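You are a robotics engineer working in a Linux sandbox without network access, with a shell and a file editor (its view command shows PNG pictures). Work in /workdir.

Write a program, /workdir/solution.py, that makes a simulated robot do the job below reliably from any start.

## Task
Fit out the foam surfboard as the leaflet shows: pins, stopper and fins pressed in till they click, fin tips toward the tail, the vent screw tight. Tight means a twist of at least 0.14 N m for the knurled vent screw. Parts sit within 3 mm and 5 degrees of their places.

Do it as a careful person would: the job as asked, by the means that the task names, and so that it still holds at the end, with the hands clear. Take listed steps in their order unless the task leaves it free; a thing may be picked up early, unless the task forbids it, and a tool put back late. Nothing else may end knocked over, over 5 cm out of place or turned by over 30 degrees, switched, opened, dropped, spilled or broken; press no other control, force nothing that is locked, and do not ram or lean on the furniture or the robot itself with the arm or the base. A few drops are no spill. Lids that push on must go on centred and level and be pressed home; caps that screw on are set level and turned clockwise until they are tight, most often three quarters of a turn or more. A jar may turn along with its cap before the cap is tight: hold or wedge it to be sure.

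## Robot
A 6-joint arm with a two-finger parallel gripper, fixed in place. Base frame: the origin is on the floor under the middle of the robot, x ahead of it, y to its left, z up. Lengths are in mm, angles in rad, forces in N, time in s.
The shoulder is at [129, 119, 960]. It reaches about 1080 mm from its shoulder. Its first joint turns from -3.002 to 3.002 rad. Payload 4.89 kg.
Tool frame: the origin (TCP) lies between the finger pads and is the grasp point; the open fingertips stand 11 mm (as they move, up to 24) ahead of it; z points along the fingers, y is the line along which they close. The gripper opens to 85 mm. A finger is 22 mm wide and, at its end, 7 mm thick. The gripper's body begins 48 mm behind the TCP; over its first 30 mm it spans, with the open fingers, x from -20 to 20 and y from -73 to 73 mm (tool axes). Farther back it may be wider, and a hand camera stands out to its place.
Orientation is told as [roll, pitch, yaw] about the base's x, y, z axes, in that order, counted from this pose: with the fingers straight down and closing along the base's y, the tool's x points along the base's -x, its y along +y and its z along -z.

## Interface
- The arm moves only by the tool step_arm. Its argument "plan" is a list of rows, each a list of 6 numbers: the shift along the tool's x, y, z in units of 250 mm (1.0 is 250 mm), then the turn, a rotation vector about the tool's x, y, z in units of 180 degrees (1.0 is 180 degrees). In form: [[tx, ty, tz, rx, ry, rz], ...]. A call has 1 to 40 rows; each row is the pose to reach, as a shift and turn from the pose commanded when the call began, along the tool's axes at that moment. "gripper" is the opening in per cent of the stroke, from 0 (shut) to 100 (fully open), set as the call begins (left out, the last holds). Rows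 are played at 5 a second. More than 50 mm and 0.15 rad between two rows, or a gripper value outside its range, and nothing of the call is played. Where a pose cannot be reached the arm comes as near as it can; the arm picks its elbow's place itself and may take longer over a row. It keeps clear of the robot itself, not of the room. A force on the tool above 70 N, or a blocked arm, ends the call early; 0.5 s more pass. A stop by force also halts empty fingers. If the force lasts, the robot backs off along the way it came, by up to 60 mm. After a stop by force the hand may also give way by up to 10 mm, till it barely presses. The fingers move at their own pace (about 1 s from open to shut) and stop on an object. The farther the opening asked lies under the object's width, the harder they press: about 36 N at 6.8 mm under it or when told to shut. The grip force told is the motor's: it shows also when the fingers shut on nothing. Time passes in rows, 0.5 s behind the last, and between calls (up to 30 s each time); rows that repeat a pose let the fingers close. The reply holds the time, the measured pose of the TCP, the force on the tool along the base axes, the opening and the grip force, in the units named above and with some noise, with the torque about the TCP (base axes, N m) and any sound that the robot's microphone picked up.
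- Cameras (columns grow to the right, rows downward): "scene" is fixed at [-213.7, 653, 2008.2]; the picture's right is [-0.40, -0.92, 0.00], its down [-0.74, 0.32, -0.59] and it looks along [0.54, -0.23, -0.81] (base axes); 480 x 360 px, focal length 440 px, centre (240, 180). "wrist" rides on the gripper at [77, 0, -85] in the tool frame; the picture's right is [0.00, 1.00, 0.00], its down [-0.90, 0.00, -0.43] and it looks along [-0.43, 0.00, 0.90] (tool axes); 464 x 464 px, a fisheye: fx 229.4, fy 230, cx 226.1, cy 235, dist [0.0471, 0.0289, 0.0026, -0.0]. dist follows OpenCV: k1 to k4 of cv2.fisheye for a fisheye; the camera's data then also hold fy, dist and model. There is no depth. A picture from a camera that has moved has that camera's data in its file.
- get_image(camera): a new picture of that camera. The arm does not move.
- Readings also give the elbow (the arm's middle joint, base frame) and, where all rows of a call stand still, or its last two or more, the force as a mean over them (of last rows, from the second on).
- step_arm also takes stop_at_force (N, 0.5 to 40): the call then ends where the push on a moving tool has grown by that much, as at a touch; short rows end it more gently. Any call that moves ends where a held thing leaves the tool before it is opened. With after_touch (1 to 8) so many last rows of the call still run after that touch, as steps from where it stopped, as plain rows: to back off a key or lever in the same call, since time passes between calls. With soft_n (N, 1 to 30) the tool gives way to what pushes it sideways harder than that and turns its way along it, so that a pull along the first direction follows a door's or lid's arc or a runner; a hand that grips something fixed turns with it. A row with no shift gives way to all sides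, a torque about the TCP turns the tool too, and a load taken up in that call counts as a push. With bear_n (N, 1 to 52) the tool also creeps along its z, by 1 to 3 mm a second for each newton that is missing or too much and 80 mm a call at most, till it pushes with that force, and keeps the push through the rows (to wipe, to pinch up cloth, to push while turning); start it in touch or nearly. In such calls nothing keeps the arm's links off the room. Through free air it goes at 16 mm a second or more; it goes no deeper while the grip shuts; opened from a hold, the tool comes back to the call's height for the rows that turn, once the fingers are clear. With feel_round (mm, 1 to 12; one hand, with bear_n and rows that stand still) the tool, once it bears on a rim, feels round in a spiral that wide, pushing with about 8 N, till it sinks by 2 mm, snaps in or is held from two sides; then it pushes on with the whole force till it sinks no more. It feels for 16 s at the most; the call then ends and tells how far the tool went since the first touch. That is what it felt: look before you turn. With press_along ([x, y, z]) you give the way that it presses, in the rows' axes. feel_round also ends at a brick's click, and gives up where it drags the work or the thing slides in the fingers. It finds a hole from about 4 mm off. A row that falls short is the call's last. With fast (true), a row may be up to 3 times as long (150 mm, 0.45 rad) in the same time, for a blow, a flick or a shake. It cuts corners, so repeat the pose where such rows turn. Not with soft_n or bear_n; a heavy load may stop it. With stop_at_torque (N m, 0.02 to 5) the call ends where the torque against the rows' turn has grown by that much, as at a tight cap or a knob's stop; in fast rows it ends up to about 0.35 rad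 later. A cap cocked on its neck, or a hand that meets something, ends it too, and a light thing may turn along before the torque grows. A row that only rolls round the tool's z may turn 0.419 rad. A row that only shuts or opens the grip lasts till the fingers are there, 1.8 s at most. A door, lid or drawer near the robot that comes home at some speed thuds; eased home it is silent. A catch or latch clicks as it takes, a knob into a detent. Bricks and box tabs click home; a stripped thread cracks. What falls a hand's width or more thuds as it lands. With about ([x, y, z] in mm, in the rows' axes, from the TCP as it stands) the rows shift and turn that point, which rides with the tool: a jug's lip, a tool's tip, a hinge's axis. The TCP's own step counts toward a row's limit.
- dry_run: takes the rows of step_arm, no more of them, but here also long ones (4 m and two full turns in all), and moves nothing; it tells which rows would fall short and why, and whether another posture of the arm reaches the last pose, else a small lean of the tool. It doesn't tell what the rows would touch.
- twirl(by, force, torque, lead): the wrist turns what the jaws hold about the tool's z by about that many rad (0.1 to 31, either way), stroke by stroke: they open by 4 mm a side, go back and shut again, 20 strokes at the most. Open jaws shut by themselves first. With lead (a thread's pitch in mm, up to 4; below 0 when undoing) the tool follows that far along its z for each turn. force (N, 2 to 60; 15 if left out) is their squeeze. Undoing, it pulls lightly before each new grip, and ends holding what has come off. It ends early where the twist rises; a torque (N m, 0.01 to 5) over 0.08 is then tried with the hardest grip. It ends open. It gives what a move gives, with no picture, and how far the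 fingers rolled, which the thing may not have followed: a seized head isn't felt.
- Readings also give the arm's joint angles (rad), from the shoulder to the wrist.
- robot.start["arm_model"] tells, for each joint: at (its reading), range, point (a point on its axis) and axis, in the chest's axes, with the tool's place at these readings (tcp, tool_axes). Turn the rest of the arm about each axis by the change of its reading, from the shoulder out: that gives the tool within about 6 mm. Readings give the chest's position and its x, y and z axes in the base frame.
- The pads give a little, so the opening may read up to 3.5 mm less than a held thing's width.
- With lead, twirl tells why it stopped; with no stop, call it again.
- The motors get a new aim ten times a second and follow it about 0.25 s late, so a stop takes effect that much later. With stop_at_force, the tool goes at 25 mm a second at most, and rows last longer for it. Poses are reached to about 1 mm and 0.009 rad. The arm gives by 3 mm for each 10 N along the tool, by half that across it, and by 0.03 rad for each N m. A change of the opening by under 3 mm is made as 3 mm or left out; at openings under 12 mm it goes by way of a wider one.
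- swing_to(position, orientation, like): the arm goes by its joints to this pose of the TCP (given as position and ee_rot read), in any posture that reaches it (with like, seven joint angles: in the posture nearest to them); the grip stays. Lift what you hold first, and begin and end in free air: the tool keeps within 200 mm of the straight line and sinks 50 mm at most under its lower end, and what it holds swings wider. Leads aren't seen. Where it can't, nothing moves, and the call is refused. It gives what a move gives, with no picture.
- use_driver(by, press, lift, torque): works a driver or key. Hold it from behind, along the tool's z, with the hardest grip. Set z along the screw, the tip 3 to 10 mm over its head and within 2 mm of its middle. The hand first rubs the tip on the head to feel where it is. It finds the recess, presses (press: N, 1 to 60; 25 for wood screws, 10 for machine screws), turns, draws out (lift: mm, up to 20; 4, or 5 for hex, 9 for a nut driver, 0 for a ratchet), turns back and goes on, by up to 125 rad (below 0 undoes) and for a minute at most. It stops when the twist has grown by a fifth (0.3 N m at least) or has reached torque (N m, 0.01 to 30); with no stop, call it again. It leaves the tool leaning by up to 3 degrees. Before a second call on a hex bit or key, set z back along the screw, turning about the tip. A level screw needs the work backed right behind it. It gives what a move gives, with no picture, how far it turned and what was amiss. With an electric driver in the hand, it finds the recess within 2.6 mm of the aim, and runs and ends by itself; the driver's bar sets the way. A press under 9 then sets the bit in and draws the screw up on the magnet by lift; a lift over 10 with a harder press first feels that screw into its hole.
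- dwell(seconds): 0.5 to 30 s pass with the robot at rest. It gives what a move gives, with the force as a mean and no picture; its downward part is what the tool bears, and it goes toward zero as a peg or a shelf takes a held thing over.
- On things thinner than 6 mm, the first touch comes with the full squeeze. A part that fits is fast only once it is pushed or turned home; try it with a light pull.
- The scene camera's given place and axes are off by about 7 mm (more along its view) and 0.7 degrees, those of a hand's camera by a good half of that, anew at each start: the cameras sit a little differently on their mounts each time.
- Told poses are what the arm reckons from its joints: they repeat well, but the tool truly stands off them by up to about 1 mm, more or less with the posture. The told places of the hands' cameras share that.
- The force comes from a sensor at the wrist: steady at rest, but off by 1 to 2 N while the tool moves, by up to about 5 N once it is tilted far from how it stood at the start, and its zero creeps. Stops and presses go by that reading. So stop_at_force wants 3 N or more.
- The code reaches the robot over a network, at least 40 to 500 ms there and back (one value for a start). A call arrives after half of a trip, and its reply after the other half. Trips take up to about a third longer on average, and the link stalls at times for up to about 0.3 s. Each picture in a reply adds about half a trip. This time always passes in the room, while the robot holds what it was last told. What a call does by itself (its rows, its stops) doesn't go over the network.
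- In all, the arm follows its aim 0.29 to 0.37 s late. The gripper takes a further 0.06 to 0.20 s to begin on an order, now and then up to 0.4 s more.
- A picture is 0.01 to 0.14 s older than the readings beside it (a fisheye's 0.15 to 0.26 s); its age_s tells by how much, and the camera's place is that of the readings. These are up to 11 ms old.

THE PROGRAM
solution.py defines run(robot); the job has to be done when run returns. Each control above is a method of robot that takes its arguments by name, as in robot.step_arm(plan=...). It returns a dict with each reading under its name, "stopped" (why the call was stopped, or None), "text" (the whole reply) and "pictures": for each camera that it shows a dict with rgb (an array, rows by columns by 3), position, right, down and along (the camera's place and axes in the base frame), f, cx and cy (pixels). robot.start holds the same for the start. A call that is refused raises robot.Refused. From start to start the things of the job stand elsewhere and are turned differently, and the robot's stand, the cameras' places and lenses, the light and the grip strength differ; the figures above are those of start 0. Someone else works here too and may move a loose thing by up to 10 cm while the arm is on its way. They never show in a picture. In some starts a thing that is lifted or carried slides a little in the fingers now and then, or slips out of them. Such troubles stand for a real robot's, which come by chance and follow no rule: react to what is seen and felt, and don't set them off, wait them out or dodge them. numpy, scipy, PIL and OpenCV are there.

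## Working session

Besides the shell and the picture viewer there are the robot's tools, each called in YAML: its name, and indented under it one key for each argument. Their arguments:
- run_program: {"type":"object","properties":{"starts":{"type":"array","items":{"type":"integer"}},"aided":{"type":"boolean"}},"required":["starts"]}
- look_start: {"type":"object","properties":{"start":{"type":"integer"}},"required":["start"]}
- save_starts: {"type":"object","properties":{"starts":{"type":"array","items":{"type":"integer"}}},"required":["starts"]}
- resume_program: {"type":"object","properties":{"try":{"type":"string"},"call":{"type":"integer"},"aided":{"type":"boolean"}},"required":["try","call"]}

Start 0 reads:
clock: 0.0
position: [571.7, -142.8, 1135.3]
ee_rot: [0.0, 0.0, 0.0]
wrist_force: [0.0, 0.0, 0.0]
torque: [0.0, 0.0, 0.0]
gripper_width: 85.2
grasp_force: 0.2
joint angles: [-0.527, 0.052, 0.0, 1.538, 1.588, 1.571, -0.527]
elbow: [82.9, -5.1, 1384.1]
chest position: [0.2, -0.0, 959.9]
chest axes: [[1.0, 0.0004, 0.0], [-0.0004, 1.0, 0.0], [0.0, 0.0, 1.0]]
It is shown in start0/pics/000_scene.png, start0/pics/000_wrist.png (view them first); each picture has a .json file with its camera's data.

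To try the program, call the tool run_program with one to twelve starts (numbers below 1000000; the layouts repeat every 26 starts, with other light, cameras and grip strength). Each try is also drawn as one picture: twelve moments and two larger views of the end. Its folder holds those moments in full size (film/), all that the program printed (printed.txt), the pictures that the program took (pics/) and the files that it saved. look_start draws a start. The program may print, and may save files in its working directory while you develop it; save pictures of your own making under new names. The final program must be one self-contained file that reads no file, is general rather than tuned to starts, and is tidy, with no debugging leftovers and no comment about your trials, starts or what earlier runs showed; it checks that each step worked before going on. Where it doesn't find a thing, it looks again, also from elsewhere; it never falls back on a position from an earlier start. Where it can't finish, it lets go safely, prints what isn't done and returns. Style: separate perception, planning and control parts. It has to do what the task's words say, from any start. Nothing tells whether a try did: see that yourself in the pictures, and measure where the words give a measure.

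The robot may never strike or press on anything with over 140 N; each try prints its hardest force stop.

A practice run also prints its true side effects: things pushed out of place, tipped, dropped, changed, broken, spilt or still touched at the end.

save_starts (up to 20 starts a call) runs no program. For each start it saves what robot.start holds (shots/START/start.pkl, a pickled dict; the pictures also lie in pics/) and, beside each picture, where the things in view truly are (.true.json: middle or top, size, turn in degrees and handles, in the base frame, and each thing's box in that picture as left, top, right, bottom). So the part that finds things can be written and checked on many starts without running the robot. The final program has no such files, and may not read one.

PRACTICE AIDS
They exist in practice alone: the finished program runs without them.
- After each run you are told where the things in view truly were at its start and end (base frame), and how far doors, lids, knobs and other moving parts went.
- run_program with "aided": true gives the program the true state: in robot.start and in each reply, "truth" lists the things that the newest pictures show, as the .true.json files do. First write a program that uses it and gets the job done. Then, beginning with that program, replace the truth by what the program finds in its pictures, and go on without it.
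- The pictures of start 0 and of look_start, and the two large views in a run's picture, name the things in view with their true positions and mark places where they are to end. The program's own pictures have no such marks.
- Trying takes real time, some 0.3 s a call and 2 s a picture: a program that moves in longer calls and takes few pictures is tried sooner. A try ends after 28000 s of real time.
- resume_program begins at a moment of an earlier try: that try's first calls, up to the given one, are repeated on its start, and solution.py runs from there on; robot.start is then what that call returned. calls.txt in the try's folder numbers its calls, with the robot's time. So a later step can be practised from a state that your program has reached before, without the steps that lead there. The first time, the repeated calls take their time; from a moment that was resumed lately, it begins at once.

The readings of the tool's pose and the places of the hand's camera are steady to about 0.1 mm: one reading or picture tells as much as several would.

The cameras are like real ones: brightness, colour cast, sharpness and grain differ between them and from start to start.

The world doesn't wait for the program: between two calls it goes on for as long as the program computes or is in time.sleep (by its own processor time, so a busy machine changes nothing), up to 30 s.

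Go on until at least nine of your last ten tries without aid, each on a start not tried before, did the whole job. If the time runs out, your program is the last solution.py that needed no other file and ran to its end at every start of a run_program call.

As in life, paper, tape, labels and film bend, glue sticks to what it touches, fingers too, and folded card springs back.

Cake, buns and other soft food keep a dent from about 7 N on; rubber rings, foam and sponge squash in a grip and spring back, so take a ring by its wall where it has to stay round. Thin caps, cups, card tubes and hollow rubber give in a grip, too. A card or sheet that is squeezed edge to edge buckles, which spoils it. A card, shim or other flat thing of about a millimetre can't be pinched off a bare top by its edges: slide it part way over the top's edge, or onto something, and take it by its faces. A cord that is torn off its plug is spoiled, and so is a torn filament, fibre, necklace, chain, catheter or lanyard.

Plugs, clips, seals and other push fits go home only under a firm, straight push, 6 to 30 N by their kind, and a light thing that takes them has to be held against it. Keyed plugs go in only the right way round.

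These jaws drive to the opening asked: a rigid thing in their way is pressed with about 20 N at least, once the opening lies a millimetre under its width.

```bash
cd /workdir; ls -laR . | head -50; cat start0/pics/*.json; nproc; free -g; python3 -c "import cv2, scipy, numpy; print(cv2.__version__, scipy.__version__, numpy.__version__)"; pip list 2>/dev/null
```

```text
.:
total 16
drwxr-xr-x  4 agent agent 4096 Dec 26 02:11 .
drwxr-xr-x 22 root  root  4096 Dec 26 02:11 ..
drwxr-xr-x  2 agent agent 4096 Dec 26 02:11 pics
drwxr-xr-x  3 agent agent 4096 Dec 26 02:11 start0

./pics:
total 8
drwxr-xr-x 2 agent agent 4096 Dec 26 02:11 .
drwxr-xr-x 4 agent agent 4096 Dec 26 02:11 ..

./start0:
total 12
drwxr-xr-x 3 agent agent 4096 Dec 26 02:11 .
drwxr-xr-x 4 agent agent 4096 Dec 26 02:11 ..
drwxr-xr-x 2 agent agent 4096 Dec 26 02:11 pics

./start0/pics:
total 592
drwxr-xr-x 2 agent agent   4096 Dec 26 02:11 .
drwxr-xr-x 3 agent agent   4096 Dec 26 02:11 ..
-rw-r--r-- 1 agent agent    197 Jan  1  1970 000_scene.json
-rw-r--r-- 1 agent agent 273065 Jan  1  1970 000_scene.png
-rw-r--r-- 1 agent agent    269 Jan  1  1970 000_wrist.json
-rw-r--r-- 1 agent agent 313273 Jan  1  1970 000_wrist.png
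{"position": [-213.7, 653.0, 2008.2], "right": [-0.397, -0.9178, 0.0], "down": [-0.7429, 0.3213, -0.5872], "along": [0.5389, -0.2331, -0.8094], "f": 440.1, "cx": 240.0, "cy": 180.0, "age_s": 0.095}{"position": [494.7, -143.3, 1219.8], "right": [-0.0008, 1.0, -0.0009], "down": [0.9025, 0.0011, 0.4305], "along": [0.4305, -0.0004, -0.9025], "f": 229.4, "cx": 226.1, "cy": 235.0, "fy": 230.0, "dist": [0.0471, 0.0289, 0.0026, -0.0], "model": "fisheye", "age_s": 0.184}2
               total        used        free      shared  buff/cache   available
Mem:               3           0           3           0           0           3
Swap:              0           0           0
4.12.0 1.16.1 2.3.5
```

View /workdir/start0/pics/000_scene.png

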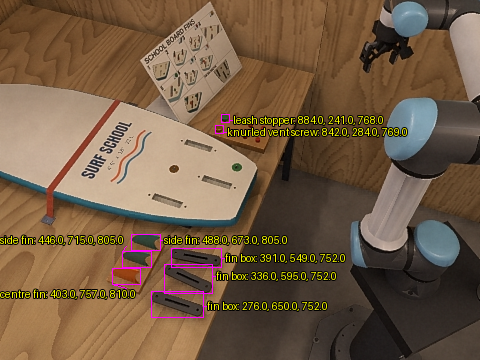

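View /workdir/start0/pics/000_wrist.png

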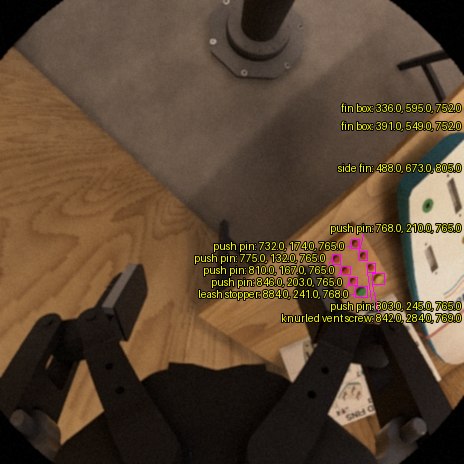

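save_starts:
  starts: [0,1,2,3,4,5,6,7,8,9,10,11,12]

```text
shots/0: start.pkl, pics/000_scene.true.json, pics/000_wrist.true.json
shots/1: start.pkl, pics/000_scene.true.json, pics/000_wrist.true.json
shots/2: start.pkl, pics/000_scene.true.json, pics/000_wrist.true.json
shots/3: start.pkl, pics/000_scene.true.json, pics/000_wrist.true.json
shots/4: start.pkl, pics/000_scene.true.json, pics/000_wrist.true.json
shots/5: start.pkl, pics/000_scene.true.json, pics/000_wrist.true.json
shots/6: start.pkl, pics/000_scene.true.json, pics/000_wrist.true.json
shots/7: start.pkl, pics/000_scene.true.json, pics/000_wrist.true.json
shots/8: start.pkl, pics/000_scene.true.json, pics/000_wrist.true.json
shots/9: start.pkl, pics/000_scene.true.json, pics/000_wrist.true.json
shots/10: start.pkl, pics/000_scene.true.json, pics/000_wrist.true.json
shots/11: start.pkl, pics/000_scene.true.json, pics/000_wrist.true.json
shots/12: start.pkl, pics/000_scene.true.json, pics/000_wrist.true.json
```

look_start:
  start: 1

```text
clock: 0.0
position: [489.4, 54.8, 1124.9]
ee_rot: [0.002, 0.0, 0.0]
wrist_force: [0.0, 0.0, 0.0]
torque: [0.0, 0.0, 0.0]
gripper_width: 85.1
grasp_force: 0.1
joint angles: [-0.188, -0.19, 0.0, 1.787, 1.597, 1.569, -0.188]
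elbow: [-18.0, 22.1, 1377.1]
chest position: [-0.1, -0.0, 959.9]
chest axes: [[1.0, 0.0004, 0.0], [-0.0004, 1.0, 0.0], [0.0, 0.0, 1.0]]
pictures: runs/002_start1/pics/000_scene.png, runs/002_start1/pics/000_wrist.png
```

```bash
cd /workdir; ls -R shots/0 runs; cat shots/0/pics/000_scene.true.json; echo; cat shots/0/pics/000_wrist.true.json; python3 -c "
import pickle
d=pickle.load(open('shots/0/start.pkl','rb'))
for k,v in d.items():
    if k=='pictures':
        for c,p in v.items(): print(c,{a:(b if a!='rgb' else b.shape) for a,b in p.items()})
    else: print(k,repr(v))
"
```

```text
runs:
002_start1

runs/002_start1:
pics

runs/002_start1/pics:
000_scene.json
000_scene.png
000_wrist.json
000_wrist.png

shots/0:
pics
start.pkl

shots/0/pics:
000_scene.json
000_scene.png
000_scene.true.json
000_wrist.json
000_wrist.png
000_wrist.true.json
{"time_s": 0.0, "things": [{"name": "fin box", "centre": [391.0, 549.0, 752.0], "size": [34.0, 156.0, 24.0], "yaw": -36.0, "tilt": 0, "foot_top_z": [740.0, 764.0], "box": [171, 248, 221, 267]}, {"name": "fin box", "centre": [336.0, 595.0, 752.0], "size": [34.0, 156.0, 24.0], "yaw": -50.0, "tilt": 0, "foot_top_z": [740.0, 764.0], "box": [164, 264, 212, 293]}, {"name": "fin box", "centre": [276.0, 650.0, 752.0], "size": [34.0, 156.0, 24.0], "yaw": -42.0, "tilt": 0, "foot_top_z": [740.0, 764.0], "box": [151, 291, 203, 317]}, {"name": "push pin", "centre": [732.0, 174.0, 765.0], "size": [18.0, 18.0, 33.0], "yaw": -45.0, "tilt": 0, "foot_top_z": [748.0, 781.0]}, {"name": "push pin", "centre": [775.0, 132.0, 765.0], "size": [18.0, 18.0, 33.0], "yaw": -45.0, "tilt": 0, "foot_top_z": [748.0, 781.0]}, {"name": "push pin", "centre": [768.0, 210.0, 765.0], "size": [18.0, 18.0, 33.0], "yaw": -45.0, "tilt": 0, "foot_top_z": [748.0, 781.0]}, {"name":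 "push pin", "centre": [810.0, 167.0, 765.0], "size": [18.0, 18.0, 33.0], "yaw": -45.0, "tilt": 0, "foot_top_z": [748.0, 781.0]}, {"name": "push pin", "centre": [803.0, 245.0, 765.0], "size": [18.0, 18.0, 33.0], "yaw": -45.0, "tilt": 0, "foot_top_z": [748.0, 781.0]}, {"name": "push pin", "centre": [846.0, 203.0, 765.0], "size": [18.0, 18.0, 33.0], "yaw": -45.0, "tilt": 0, "foot_top_z": [748.0, 781.0]}, {"name": "knurled vent screw", "centre": [842.0, 284.0, 769.0], "size": [28.0, 28.0, 26.0], "yaw": -45.0, "tilt": 0, "foot_top_z": [756.0, 782.0], "box": [215, 125, 223, 133]}, {"name": "leash stopper", "centre": [884.0, 241.0, 768.0], "size": [30.0, 30.0, 28.0], "yaw": -45.0, "tilt": 0, "foot_top_z": [754.0, 782.0], "box": [221, 114, 229, 122]}, {"name": "centre fin", "centre": [403.0, 757.0, 810.0], "size": [7.0, 118.0, 125.0], "yaw": -45.0, "tilt": 0, "foot_top_z": [747.0, 872.0], "box": [112, 268, 140, 284]}, {"name": "side fin", "centre": [446.0, 715.0, 805.0], "size": [7.0, 118.0, 115.0], "yaw": -45.0, "tilt": 0, "foot_top_z": [747.0, 862.0], "box": [122, 251, 151, 267]}, {"name": "side fin", "centre": [488.0, 673.0, 805.0], "size": [7.0, 118.0, 115.0], "yaw": -45.0, "tilt": 0, "foot_top_z": [747.0, 862.0], "box": [131, 234, 160, 250]}]}
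{"time_s": 0.0, "things": [{"name": "fin box", "centre": [391.0, 549.0, 752.0], "size": [34.0, 156.0, 24.0], "yaw": -36.0, "tilt": 0, "foot_top_z": [740.0, 764.0], "box": [466, 96, 499, 151]}, {"name": "fin box", "centre": [336.0, 595.0, 752.0], "size": [34.0, 156.0, 24.0], "yaw": -50.0, "tilt": 0, "foot_top_z": [740.0, 764.0], "box": [480, 75, 507, 138]}, {"name": "fin box", "centre": [276.0, 650.0, 752.0], "size": [34.0, 156.0, 24.0], "yaw": -42.0, "tilt": 0, "foot_top_z": [740.0, 764.0]}, {"name": "push pin", "centre": [732.0, 174.0, 765.0], "size": [18.0, 18.0, 33.0], "yaw": -45.0, "tilt": 0, "foot_top_z": [748.0, 781.0], "box": [351, 239, 359, 248]}, {"name": "push pin", "centre": [775.0, 132.0, 765.0], "size": [18.0, 18.0, 33.0], "yaw": -45.0, "tilt": 0, "foot_top_z": [748.0, 781.0], "box": [332, 254, 340, 264]}, {"name": "push pin", "centre": [768.0, 210.0, 765.0], "size": [18.0, 18.0, 33.0], "yaw": -45.0, "tilt": 0, "foot_top_z": [748.0, 781.0], "box": [359, 251, 367, 260]}, {"name": "push pin", "centre": [810.0, 167.0, 765.0], "size": [18.0, 18.0, 33.0], "yaw": -45.0, "tilt": 0, "foot_top_z": [748.0, 781.0], "box": [341, 266, 350, 274]}, {"name": "push pin", "centre": [803.0, 245.0, 765.0], "size": [18.0, 18.0, 33.0], "yaw": -45.0, "tilt": 0, "foot_top_z": [748.0, 781.0], "box": [367, 263, 375, 272]}, {"name": "push pin", "centre": [846.0, 203.0, 765.0], "size": [18.0, 18.0, 33.0], "yaw": -45.0, "tilt": 0, "foot_top_z": [748.0, 781.0], "box": [349, 277, 357, 285]}, {"name": "knurled vent screw", "centre": [842.0, 284.0, 769.0], "size": [28.0, 28.0, 26.0], "yaw": -45.0, "tilt": 0, "foot_top_z": [756.0, 782.0], "box": [372, 273, 384, 284]}, {"name": "leash stopper", "centre": [884.0, 241.0, 768.0], "size": [30.0, 30.0, 28.0], "yaw": -45.0, "tilt": 0, "foot_top_z":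 [754.0, 782.0], "box": [355, 286, 367, 297]}, {"name": "centre fin", "centre": [403.0, 757.0, 810.0], "size": [7.0, 118.0, 125.0], "yaw": -45.0, "tilt": 0, "foot_top_z": [747.0, 872.0]}, {"name": "side fin", "centre": [446.0, 715.0, 805.0], "size": [7.0, 118.0, 115.0], "yaw": -45.0, "tilt": 0, "foot_top_z": [747.0, 862.0]}, {"name": "side fin", "centre": [488.0, 673.0, 805.0], "size": [7.0, 118.0, 115.0], "yaw": -45.0, "tilt": 0, "foot_top_z": [747.0, 862.0], "box": [497, 157, 514, 184]}]}stopped None
text 'clock: 0.0\nposition: [571.7, -142.8, 1135.3]\nee_rot: [0.0, 0.0, 0.0]\nwrist_force: [0.0, 0.0, 0.0]\ntorque: [0.0, 0.0, 0.0]\ngripper_width: 85.2\ngrasp_force: 0.2\njoint angles: [-0.527, 0.052, 0.0, 1.538, 1.588, 1.571, -0.527]\nelbow: [82.9, -5.1, 1384.1]\nchest position: [0.2, -0.0, 959.9]\nchest axes: [[1.0, 0.0004, 0.0], [-0.0004, 1.0, 0.0], [0.0, 0.0, 1.0]]'
clock 0.0
position [571.7, -142.8, 1135.3]
ee_rot [0.0, 0.0, 0.0]
wrist_force [0.0, 0.0, 0.0]
torque [0.0, 0.0, 0.0]
gripper_width 85.2
grasp_force 0.2
joint angles [-0.527, 0.052, 0.0, 1.538, 1.588, 1.571, -0.527]
elbow [82.9, -5.1, 1384.1]
chest position [0.2, -0.0, 959.9]
chest axes [[1.0, 0.0004, 0.0], [-0.0004, 1.0, 0.0], [0.0, 0.0, 1.0]]
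scene {'position': array([-213.7,  653. , 2008.2]), 'right': array([-0.397 , -0.9178,  0.    ]), 'down': array([-0.7429,  0.3213, -0.5872]), 'along': array([ 0.5389, -0.2331, -0.8094]), 'f': 440.1, 'cx': 240.0, 'cy': 180.0, 'age_s': 0.095, 'rgb': (360, 480, 3)}
wrist {'position': array([ 494.7, -143.3, 1219.8]), 'right': array([-8.e-04,  1.e+00, -9.e-04]), 'down': array([0.9025, 0.0011, 0.4305]), 'along': array([ 4.305e-01, -4.000e-04, -9.025e-01]), 'f': 229.4, 'cx': 226.1, 'cy': 235.0, 'fy': 230.0, 'dist': array([ 0.0471,  0.0289,  0.0026, -0.    ]), 'model': 'fisheye', 'age_s': 0.184, 'rgb': (464, 464, 3)}
arm_model {'at': [-0.52761, 0.05201, 0.0, 1.53694, 1.58912, 1.57027, -0.52744], 'range': [[-2.96706, 2.96706], [-1.65806, 1.95477], [0.0, 0.0], [0.03491, 2.86234], [-1.15192, 4.76475], [-2.96706, 2.96706], [-3.05433, 3.05433]], 'point': [[60.0, 0.0, 0.0], [129.5, 119.2, 0.0], [129.5, 119.2, 0.0], [82.6, -5.1, 424.4], [421.2, -202.4, 417.3], [485.2, -92.7, 417.3], [571.6, -143.0, 317.3]], 'axis': [[0.0, 0.0, 1.0], [0.5035, 0.864, 0.0], [0.0, 0.0, 0.0], [0.5035, 0.864, 0.0], [-0.5035, -0.864, 0.0], [-0.864, 0.5035, -0.0002], [0.0004, 0.0003, -1.0]], 'slides': [False, False, False, False, False, False, False], 'tcp': [571.7, -142.9, 175.3], 'tool_axes': [[-1.0, 0.0002, -0.0004], [0.0002, 1.0, 0.0003], [0.0004, 0.0003, -1.0]]}
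```

View /workdir/runs/002_start1/pics/000_scene.png

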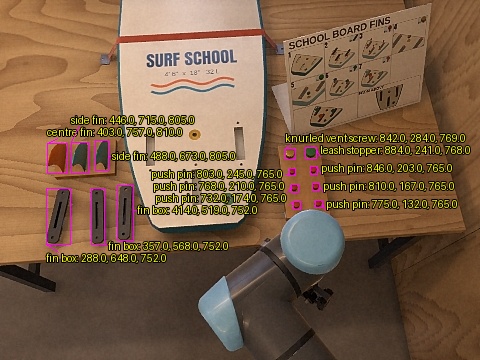

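View /workdir/runs/002_start1/pics/000_wrist.png

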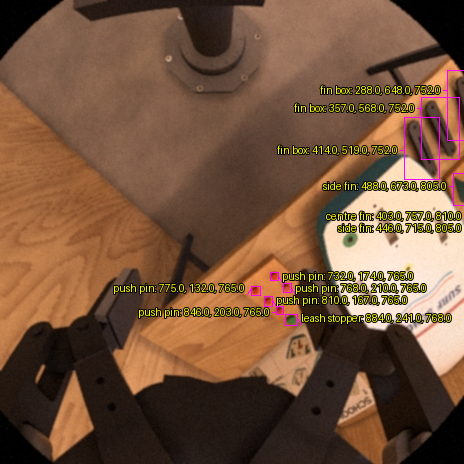

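save_starts:
  starts: [13,14,15,16,17,18,19,20,21,22,23,24,25]

```text
shots/13: start.pkl, pics/000_scene.true.json, pics/000_wrist.true.json
shots/14: start.pkl, pics/000_scene.true.json, pics/000_wrist.true.json
shots/15: start.pkl, pics/000_scene.true.json, pics/000_wrist.true.json
shots/16: start.pkl, pics/000_scene.true.json, pics/000_wrist.true.json
shots/17: start.pkl, pics/000_scene.true.json, pics/000_wrist.true.json
shots/18: start.pkl, pics/000_scene.true.json, pics/000_wrist.true.json
shots/19: start.pkl, pics/000_scene.true.json, pics/000_wrist.true.json
shots/20: start.pkl, pics/000_scene.true.json, pics/000_wrist.true.json
shots/21: start.pkl, pics/000_scene.true.json, pics/000_wrist.true.json
shots/22: start.pkl, pics/000_scene.true.json, pics/000_wrist.true.json
shots/23: start.pkl, pics/000_scene.true.json, pics/000_wrist.true.json
shots/24: start.pkl, pics/000_scene.true.json, pics/000_wrist.true.json
shots/25: start.pkl, pics/000_scene.true.json, pics/000_wrist.true.json
```

```bash
cd /workdir; mkdir -p tmp; cat > tmp/mont.py <<'E'
import sys, cv2, numpy as np
def mont(files, out, cols=3, scale=1.0, labels=None):
    ims=[cv2.imread(f) if isinstance(f,str) else f for f in files]
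    ims=[cv2.resize(i,None,fx=scale,fy=scale,interpolation=cv2.INTER_CUBIC) if scale!=1 else i.copy() for i in ims]
    h=max(i.shape[0] for i in ims); w=max(i.shape[1] for i in ims)
    rows=(len(ims)+cols-1)//cols
    M=np.zeros((rows*h,cols*w,3),np.uint8)
    for k,i in enumerate(ims):
        if labels: cv2.putText(i,str(labels[k]),(4,16),0,0.55,(0,255,255),1,cv2.LINE_AA)
        M[k//cols*h:k//cols*h+i.shape[0],k%cols*w:k%cols*w+i.shape[1]]=i
    cv2.imwrite(out,M)
if __name__=='__main__':
    mont(sys.argv[4:],sys.argv[1],int(sys.argv[2]),float(sys.argv[3]),[f.split('/')[-1] for f in sys.argv[4:]])
E
cd tmp; python3 -c "
from mont import *
mont(['../shots/%d/pics/000_scene.png'%i for i in range(12)],'m1.png',4,1,list(range(12)))
"
```

```text
(no output)
```

View /workdir/tmp/m1.png

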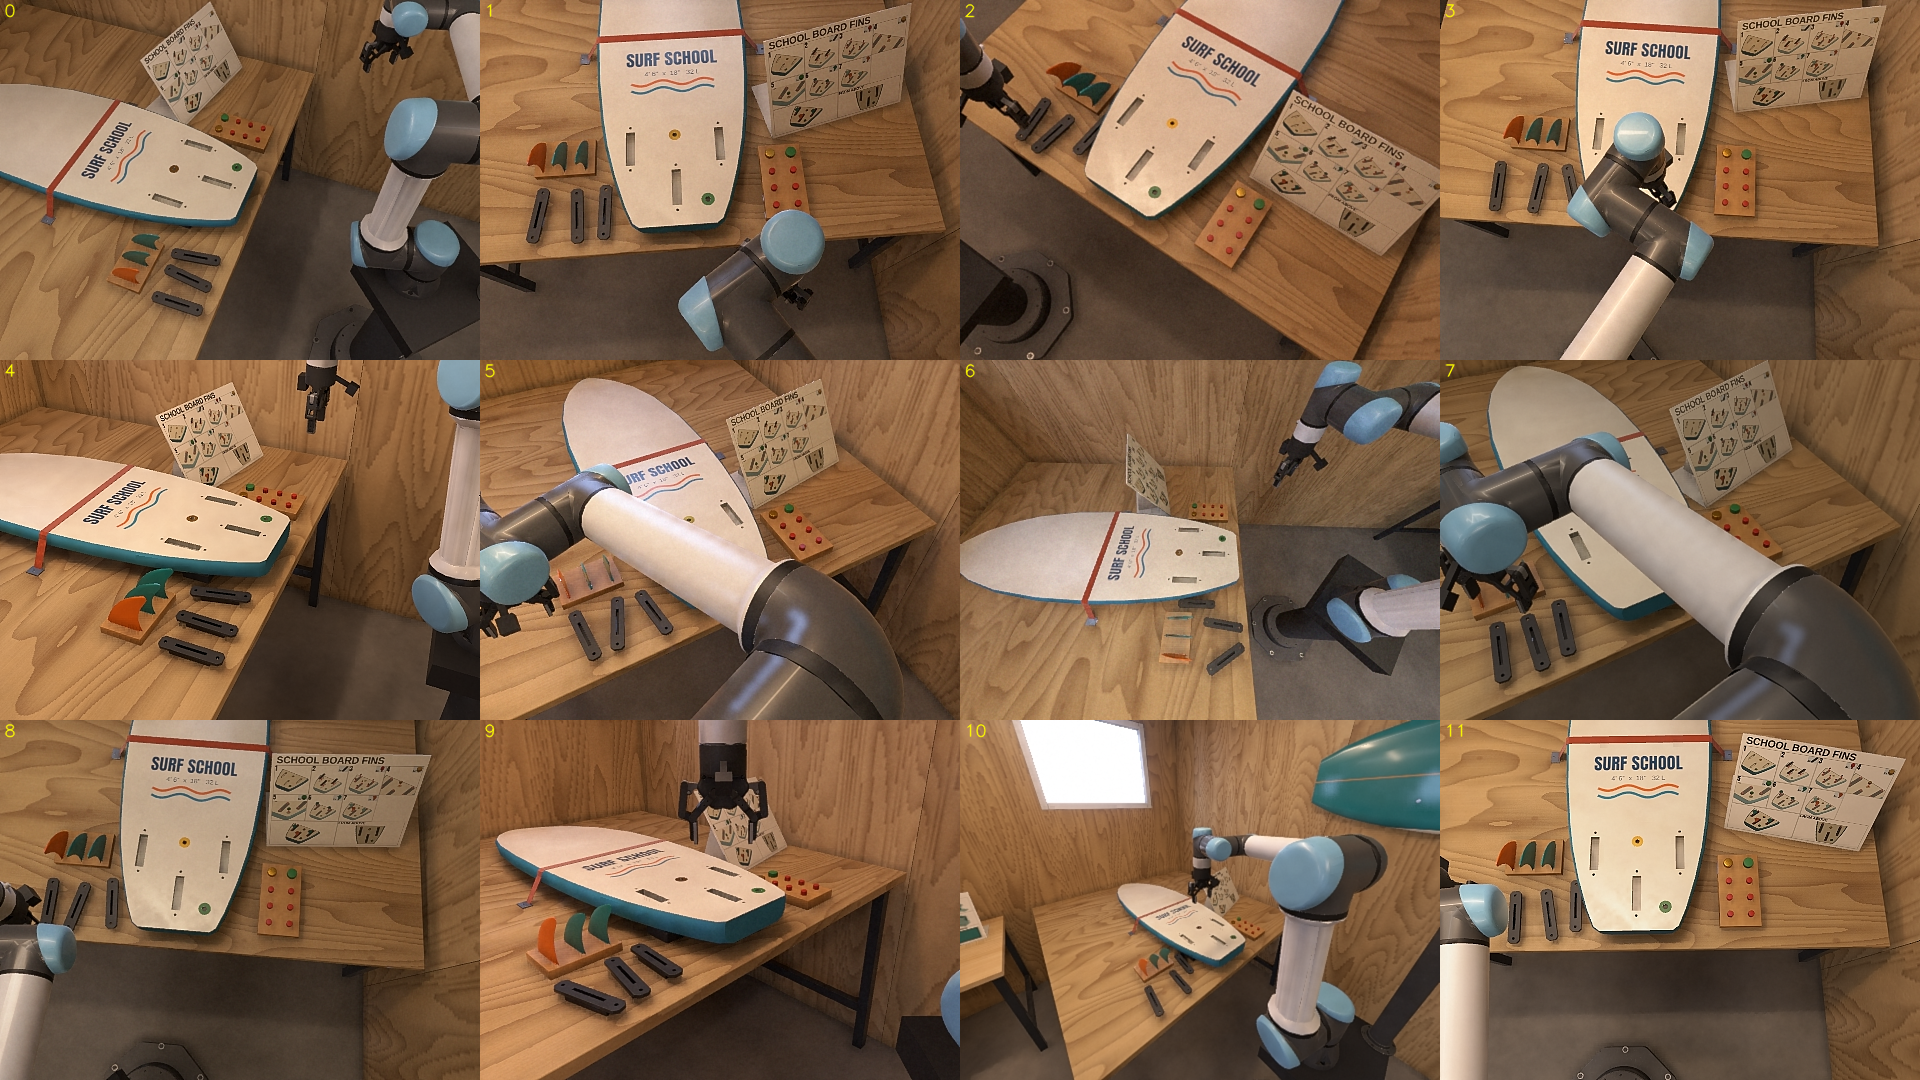

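```bash
cd /workdir; python3 -c "
import json,pickle,numpy as np
for s in range(26):
    d=pickle.load(open(f'shots/{s}/start.pkl','rb'))
    t=json.load(open(f'shots/{s}/pics/000_scene.true.json'))['things']
    def g(n): return [(*[int(c) for c in x['centre']],int(x['yaw'])) for x in t if x['name']==n]
    print(s,d['position'],d['ee_rot'],'chest',d['chest position'],d['chest axes'][0], 'wf',d['pictures']['wrist']['f'],d['pictures']['wrist']['rgb'].shape)
    print('   box',g('fin box'),'vent',g('knurled vent screw'),'stop',g('leash stopper'),'cf',g('centre fin'),'sf',g('side fin'),len(g('push pin')), set(x['name'] for x in t)-{'fin box','push pin','knurled vent screw','leash stopper','centre fin','side fin'})
"; cd tmp; python3 -c "
from mont import *
mont(['../shots/%d/pics/000_scene.png'%i for i in range(12,26)],'m1.png',4,1,list(range(12,26)))
"
```

```text
0 [571.7, -142.8, 1135.3] [0.0, 0.0, 0.0] chest [0.2, -0.0, 959.9] [1.0, 0.0004, 0.0] wf 229.4 (464, 464, 3)
   box [(391, 549, 752, -36), (336, 595, 752, -50), (276, 650, 752, -42)] vent [(842, 284, 769, -45)] stop [(884, 241, 768, -45)] cf [(403, 757, 810, -45)] sf [(446, 715, 805, -45), (488, 673, 805, -45)] 6 set()
1 [489.4, 54.8, 1124.9] [0.002, 0.0, 0.0] chest [-0.1, -0.0, 959.9] [1.0, 0.0004, 0.0] wf 229.4 (464, 464, 3)
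   box [(414, 519, 752, -47), (357, 568, 752, -42), (288, 648, 752, -53)] vent [(842, 284, 769, -45)] stop [(884, 241, 768, -45)] cf [(403, 757, 810, -45)] sf [(446, 715, 805, -45), (488, 673, 805, -45)] 6 set()
2 [458.8, -120.8, 1097.2] [-0.002, -0.002, -0.002] chest [0.2, 0.0, 960.0] [1.0, -0.0002, 0.0] wf 229.4 (464, 464, 3)
   box [(613, -130, 752, -93), (549, -30, 752, -97), (554, 51, 752, -82)] vent [(696, -595, 769, -90)] stop [(696, -655, 768, -90)] cf [(721, 50, 810, -90)] sf [(721, -10, 805, -90), (721, -70, 805, -90)] 6 set()
3 [554.5, 276.2, 1108.9] [0.0, 0.0, 0.0] chest [0.1, -0.0, 960.0] [1.0, 0.0, 0.0] wf 229.4 (464, 464, 3)
   box [(417, 512, 752, -26), (342, 579, 752, -49), (255, 664, 752, -42)] vent [(842, 284, 769, -45)] stop [(885, 241, 768, -45)] cf [(404, 757, 810, -45)] sf [(446, 715, 805, -45), (489, 672, 805, -45)] 6 set()
4 [553.0, -290.9, 1102.7] [0.0, 0.0, 0.0] chest [-0.1, -0.0, 960.2] [1.0, -0.0002, 0.0] wf 229.4 (464, 464, 3)
   box [(672, 62, 752, -78), (660, 168, 752, -90), (655, 258, 752, -89)] vent [(796, -395, 769, -90)] stop [(796, -455, 768, -90)] cf [(821, 250, 810, -90)] sf [(821, 190, 805, -90), (821, 130, 805, -90)] 6 set()
5 [535.5, 320.6, 1065.3] [0.0, -0.002, 0.002] chest [0.1, -0.1, 960.0] [1.0, 0.0, 0.0] wf 229.4 (464, 464, 3)
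   box [(648, 69, 752, -81), (660, 162, 752, -108), (665, 246, 752, -85)] vent [(796, -395, 769, -90)] stop [(796, -455, 768, -90)] cf [(821, 250, 810, -90)] sf [(821, 190, 805, -90), (821, 130, 805, -90)] 6 set()
6 [557.3, -66.7, 1070.1] [0.002, -0.002, 0.002] chest [0.1, 0.1, 960.0] [1.0, 0.0, 0.0] wf 229.4 (464, 464, 3)
   box [(486, 445, 752, -44), (357, 421, 752, -52), (276, 492, 752, -13)] vent [] stop [(885, 100, 768, -45)] cf [(404, 616, 810, -45)] sf [(446, 573, 805, -45), (489, 531, 805, -45)] 5 set()
7 [236.8, 499.0, 1078.1] [-0.002, 0.002, 0.0] chest [0.0, -0.1, 960.2] [1.0, 0.0, 0.0] wf 229.4 (464, 464, 3)
   box [(392, 531, 752, -53), (339, 574, 752, -46), (294, 634, 752, -52)] vent [(842, 284, 769, -45)] stop [(885, 241, 768, -45)] cf [(404, 757, 810, -45)] sf [(446, 715, 805, -45), (489, 672, 805, -45)] 4 set()
8 [284.2, 473.9, 1054.9] [0.0, 0.0, 0.002] chest [-0.1, 0.0, 960.0] [1.0, 0.0004, 0.0] wf 229.4 (464, 464, 3)
   box [(416, 522, 752, -37), (330, 580, 752, -56), (274, 642, 752, -43)] vent [(842, 284, 769, -45)] stop [(884, 241, 768, -45)] cf [(403, 757, 810, -45)] sf [(446, 715, 805, -45), (488, 673, 805, -45)] 6 set()
9 [341.9, 400.6, 1033.9] [0.0, 0.0, 0.0] chest [-0.0, 0.1, 959.9] [1.0, 0.0, 0.0] wf 229.4 (464, 464, 3)
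   box [(401, 540, 752, -48), (340, 588, 752, -55), (274, 643, 752, -29)] vent [(842, 284, 769, -45)] stop [(885, 241, 768, -45)] cf [(404, 757, 810, -45)] sf [(446, 715, 805, -45), (489, 672, 805, -45)] 6 set()
10 [613.5, -31.4, 1107.5] [0.0, 0.0, 0.0] chest [-0.1, -0.1, 959.8] [1.0, 0.0, 0.0] wf 229.4 (464, 464, 3)
   box [(639, 72, 752, -96), (562, 152, 752, -93), (560, 290, 752, -99)] vent [(696, -395, 769, -90)] stop [(696, -455, 768, -90)] cf [(721, 250, 810, -90)] sf [(721, 190, 805, -90), (721, 130, 805, -90)] 6 set()
11 [595.5, 195.8, 1122.3] [0.0, 0.0, 0.0] chest [-0.1, -0.1, 959.9] [1.0, -0.0002, 0.0] wf 229.4 (464, 464, 3)
   box [(675, 55, 752, -88), (650, 132, 752, -79), (644, 231, 752, -88)] vent [(796, -395, 769, -90)] stop [(796, -455, 768, -90)] cf [(821, 250, 810, -90)] sf [(821, 190, 805, -90), (821, 130, 805, -90)] 6 set()
12 [455.8, 290.1, 1121.1] [0.002, -0.004, 0.0] chest [-0.0, 0.0, 960.0] [1.0, 0.0004, 0.0] wf 229.4 (464, 464, 3)
   box [(386, 554, 752, -45), (331, 597, 752, -44), (280, 637, 752, -45)] vent [(842, 284, 769, -45)] stop [(884, 241, 768, -45)] cf [(403, 757, 810, -45)] sf [(446, 715, 805, -45), (488, 673, 805, -45)] 6 set()
13 [412.6, 402.3, 1117.0] [0.0, 0.0, 0.0] chest [0.1, 0.0, 959.9] [1.0, 0.0, 0.0] wf 229.4 (464, 464, 3)
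   box [(385, 540, 752, -39), (344, 598, 752, -45), (292, 632, 752, -43)] vent [(842, 284, 769, -45)] stop [(885, 241, 768, -45)] cf [(404, 757, 810, -45)] sf [(446, 715, 805, -45), (489, 672, 805, -45)] 6 set()
14 [536.1, -306.2, 1121.2] [0.0, 0.0, 0.0] chest [0.1, 0.1, 960.0] [1.0, 0.0002, 0.0] wf 229.4 (464, 464, 3)
   box [(582, -474, 752, -147), (576, -345, 752, -145), (658, -259, 752, -117)] vent [(284, -842, 769, -135)] stop [(241, -885, 768, -135)] cf [(757, -404, 810, -135)] sf [(715, -446, 805, -135), (673, -488, 805, -135)] 6 set()
15 [633.4, 41.5, 1079.1] [0.0, 0.0, 0.0] chest [0.2, -0.1, 960.0] [1.0, 0.0, 0.0] wf 229.4 (464, 464, 3)
   box [(648, 58, 752, -87), (646, 141, 752, -95), (643, 268, 752, -94)] vent [(796, -395, 769, -90)] stop [(796, -455, 768, -90)] cf [(821, 250, 810, -90)] sf [(821, 190, 805, -90), (821, 130, 805, -90)] 6 set()
16 [436.3, 397.3, 1045.1] [0.0, 0.0, 0.002] chest [0.2, -0.0, 960.2] [1.0, 0.0, 0.0] wf 229.4 (464, 464, 3)
   box [(381, 552, 752, -51), (334, 605, 752, -43), (282, 644, 752, -50)] vent [(842, 284, 769, -45)] stop [(885, 241, 768, -45)] cf [(404, 757, 810, -45)] sf [(446, 715, 805, -45), (489, 672, 805, -45)] 5 set()
17 [312.4, -470.7, 1118.4] [-0.002, 0.0, -0.002] chest [-0.0, 0.1, 960.0] [1.0, 0.0, 0.0] wf 229.4 (464, 464, 3)
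   box [(515, -32, 752, -90), (440, 70, 752, -90), (455, 151, 752, -69)] vent [(596, -495, 769, -90)] stop [(596, -555, 768, -90)] cf [(621, 150, 810, -90)] sf [(621, 90, 805, -90), (621, 30, 805, -90)] 6 set()
18 [263.7, 399.2, 1047.6] [0.0, 0.0, 0.0] chest [-0.1, 0.2, 959.9] [1.0, 0.0, 0.0] wf 229.4 (464, 464, 3)
   box [(425, 511, 752, -39), (318, 590, 752, -43), (264, 675, 752, -54)] vent [(842, 284, 769, -45)] stop [(885, 241, 768, -45)] cf [(404, 757, 810, -45)] sf [(446, 715, 805, -45), (489, 672, 805, -45)] 6 set()
19 [417.3, -402.0, 1103.2] [0.0, 0.0, 0.0] chest [0.0, -0.1, 960.2] [1.0, 0.0, 0.0] wf 229.4 (464, 464, 3)
   box [(717, 72, 752, -101), (667, 142, 752, -93), (645, 243, 752, -91)] vent [(796, -395, 769, -90)] stop [(796, -455, 768, -90)] cf [(821, 250, 810, -90)] sf [(821, 190, 805, -90), (821, 130, 805, -90)] 6 set()
20 [431.2, 353.9, 1088.9] [0.002, -0.002, 0.0] chest [0.2, -0.0, 959.9] [1.0, 0.0, 0.0] wf 229.4 (464, 464, 3)
   box [(398, 519, 752, -51), (343, 596, 752, -54), (283, 651, 752, -52)] vent [(842, 284, 769, -45)] stop [(885, 241, 768, -45)] cf [(404, 757, 810, -45)] sf [(446, 715, 805, -45), (489, 672, 805, -45)] 6 set()
21 [527.8, 341.4, 1054.5] [0.002, 0.0, 0.0] chest [-0.1, 0.1, 960.1] [1.0, 0.0004, 0.0] wf 229.4 (464, 464, 3)
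   box [(382, 524, 752, -46), (337, 590, 752, -35), (281, 641, 752, -44)] vent [(842, 284, 769, -45)] stop [(884, 241, 768, -45)] cf [(403, 757, 810, -45)] sf [(446, 715, 805, -45), (488, 673, 805, -45)] 6 set()
22 [326.6, 498.3, 1055.5] [0.0, 0.0, 0.0] chest [0.0, 0.0, 959.8] [1.0, 0.0, 0.0] wf 229.4 (464, 464, 3)
   box [(378, 530, 752, -43), (333, 572, 752, -46), (265, 647, 752, -61)] vent [(842, 284, 769, -45)] stop [(885, 241, 768, -45)] cf [(404, 757, 810, -45)] sf [(446, 715, 805, -45), (489, 672, 805, -45)] 6 set()
23 [526.0, 165.0, 1087.1] [0.0, 0.0, 0.0] chest [0.1, -0.2, 960.0] [1.0, 0.0, 0.0] wf 229.4 (464, 464, 3)
   box [(411, 520, 752, -40), (370, 575, 752, -47), (266, 663, 752, -54)] vent [(842, 284, 769, -45)] stop [(885, 241, 768, -45)] cf [(404, 757, 810, -45)] sf [(446, 715, 805, -45), (489, 672, 805, -45)] 6 set()
24 [358.9, 349.8, 1097.4] [0.0, 0.0, 0.0] chest [0.0, -0.0, 960.0] [1.0, 0.0, 0.0] wf 229.4 (464, 464, 3)
   box [(418, 534, 752, -53), (332, 594, 752, -39), (267, 665, 752, -43)] vent [(842, 284, 769, -45)] stop [(885, 241, 768, -45)] cf [(404, 757, 810, -45)] sf [(446, 715, 805, -45), (489, 672, 805, -45)] 6 set()
25 [347.8, 385.7, 1053.9] [-0.002, -0.002, 0.0] chest [0.1, 0.1, 960.2] [1.0, 0.0, 0.0] wf 229.4 (464, 464, 3)
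   box [(472, 565, 752, -48), (345, 577, 752, -43), (253, 666, 752, -54)] vent [(842, 284, 769, -45)] stop [(885, 241, 768, -45)] cf [(404, 757, 810, -45)] sf [(446, 715, 805, -45), (489, 672, 805, -45)] 6 set()
```

View /workdir/tmp/m1.png

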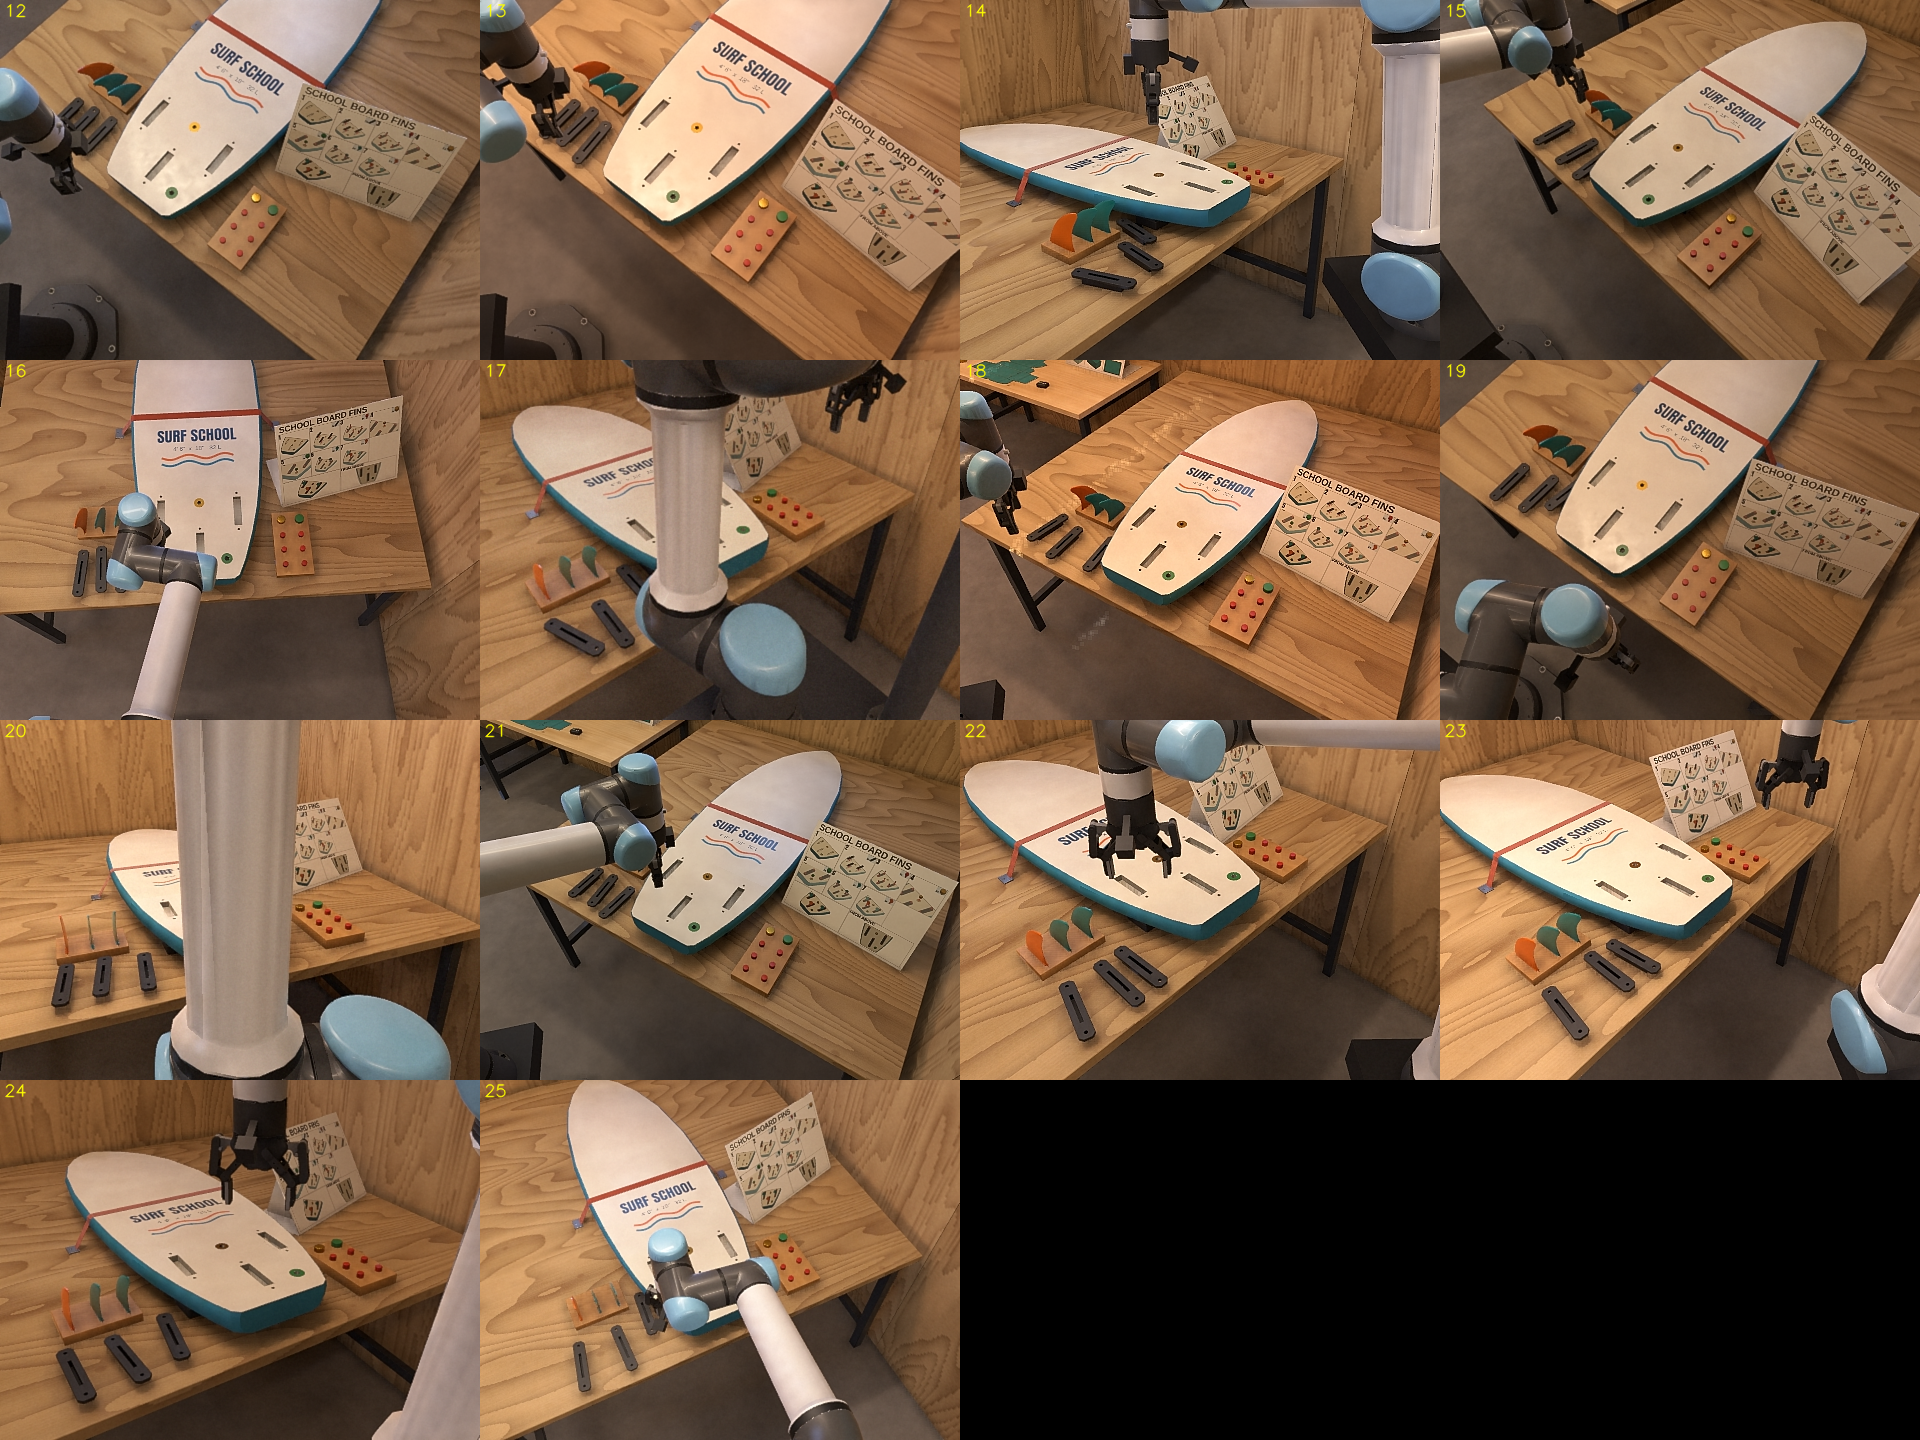

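```bash
cd /workdir; mkdir -p dev; cat > dev/base.py <<'E'
import math, pickle, time
import numpy as np, cv2
from scipy.spatial.transform import Rotation as Rot

R0 = np.diag([-1.0, 1.0, -1.0])
def rot_of(rpy): return Rot.from_euler('xyz', rpy).as_matrix() @ R0
def rpy_of(R): return Rot.from_matrix(R @ R0).as_euler('xyz')
def down(yaw): return rot_of([0, 0, yaw])
CAM_P = np.array([77., 0, -85]); CAM_Z = np.array([-0.4305, 0, 0.9025])

class Arm:
    def __init__(s, robot):
        s.r = robot; s.take(robot.start); s.n = 0
    def take(s, rep):
        s.rep = rep
        if 'position' in rep:
            s.p = np.array(rep['position'], float); s.R = rot_of(rep['ee_rot'])
        return rep
    def rows(s, p, R, step=45., turn=0.14):
        d = s.R.T @ (np.array(p, float) - s.p); w = Rot.from_matrix(s.R.T @ R).as_rotvec()
        n = max(1, math.ceil(np.linalg.norm(d) / step), math.ceil(np.linalg.norm(w) / turn))
        return [list(d * k / n / 250) + list(w * k / n / math.pi) for k in range(1, n + 1)]
    def move(s, p, R=None, step=45., hold=0, quiet=False, **kw):
        R = s.R if R is None else R
        rows = s.rows(p, R, step); rows += [rows[-1]] * hold
        rep = s.take(s.r.step_arm(plan=rows, **kw))
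        if not quiet: s.say('move')
        return rep
    def say(s, tag=''):
        r = s.rep
        print(tag, 't', r.get('clock'), 'p', r.get('position'), 'rot', r.get('ee_rot'), 'F', r.get('wrist_force'), 'T', r.get('torque'), 'w', r.get('gripper_width'), 'gf', r.get('grasp_force'), 'stop', r.get('stopped'))
    def shot(s, name, cam='wrist'):
        rep = s.r.get_image(camera=cam)
        pic = rep['pictures'][cam]
        pickle.dump(dict(pic, tcp=s.p, R=s.R, truth=rep.get('truth')), open(name + '.pkl', 'wb'))
        return pic
def cam_pose(eye, target, upish):
    """tool pose that puts the camera at eye looking at target; upish: picture's up"""
    z = np.array(target, float) - eye; z /= np.linalg.norm(z)
    x = np.cross(z, upish); x /= np.linalg.norm(x); y = np.cross(z, x)
    C = np.column_stack([x, y, z])
    Ct = np.column_stack([[0, 1, 0], [-0.9025, 0, -0.4305], CAM_Z])
    R = Rot.from_matrix(C @ Ct.T).as_matrix()
    return np.array(eye) - R @ CAM_P, R
E
cat > dev/e1.py <<'E'
def run(robot):
    a = Arm(robot)
    a.move([700, -290, 1100], down(0))
    print(a.rep['text']); print(a.rep.keys(), a.rep['pictures'].keys())
    a.shot('a')
    a.move([800, -450, 1080], rot_of([0, -0.5, 0]), hold=1); a.shot('b')
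    a.move([880, -480, 1020], rot_of([0, -0.8, 0]), hold=1); a.shot('c')
    a.move([750, -100, 1100], down(0), hold=1); a.shot('d')
    a.move([800, -100, 950], down(0), hold=1); a.shot('e')
    a.move([750, 170, 1000], down(0), hold=1); a.shot('f')
    print(a.rep['text'])
E
cat dev/base.py dev/e1.py > solution.py
```

```text
(no output)
```

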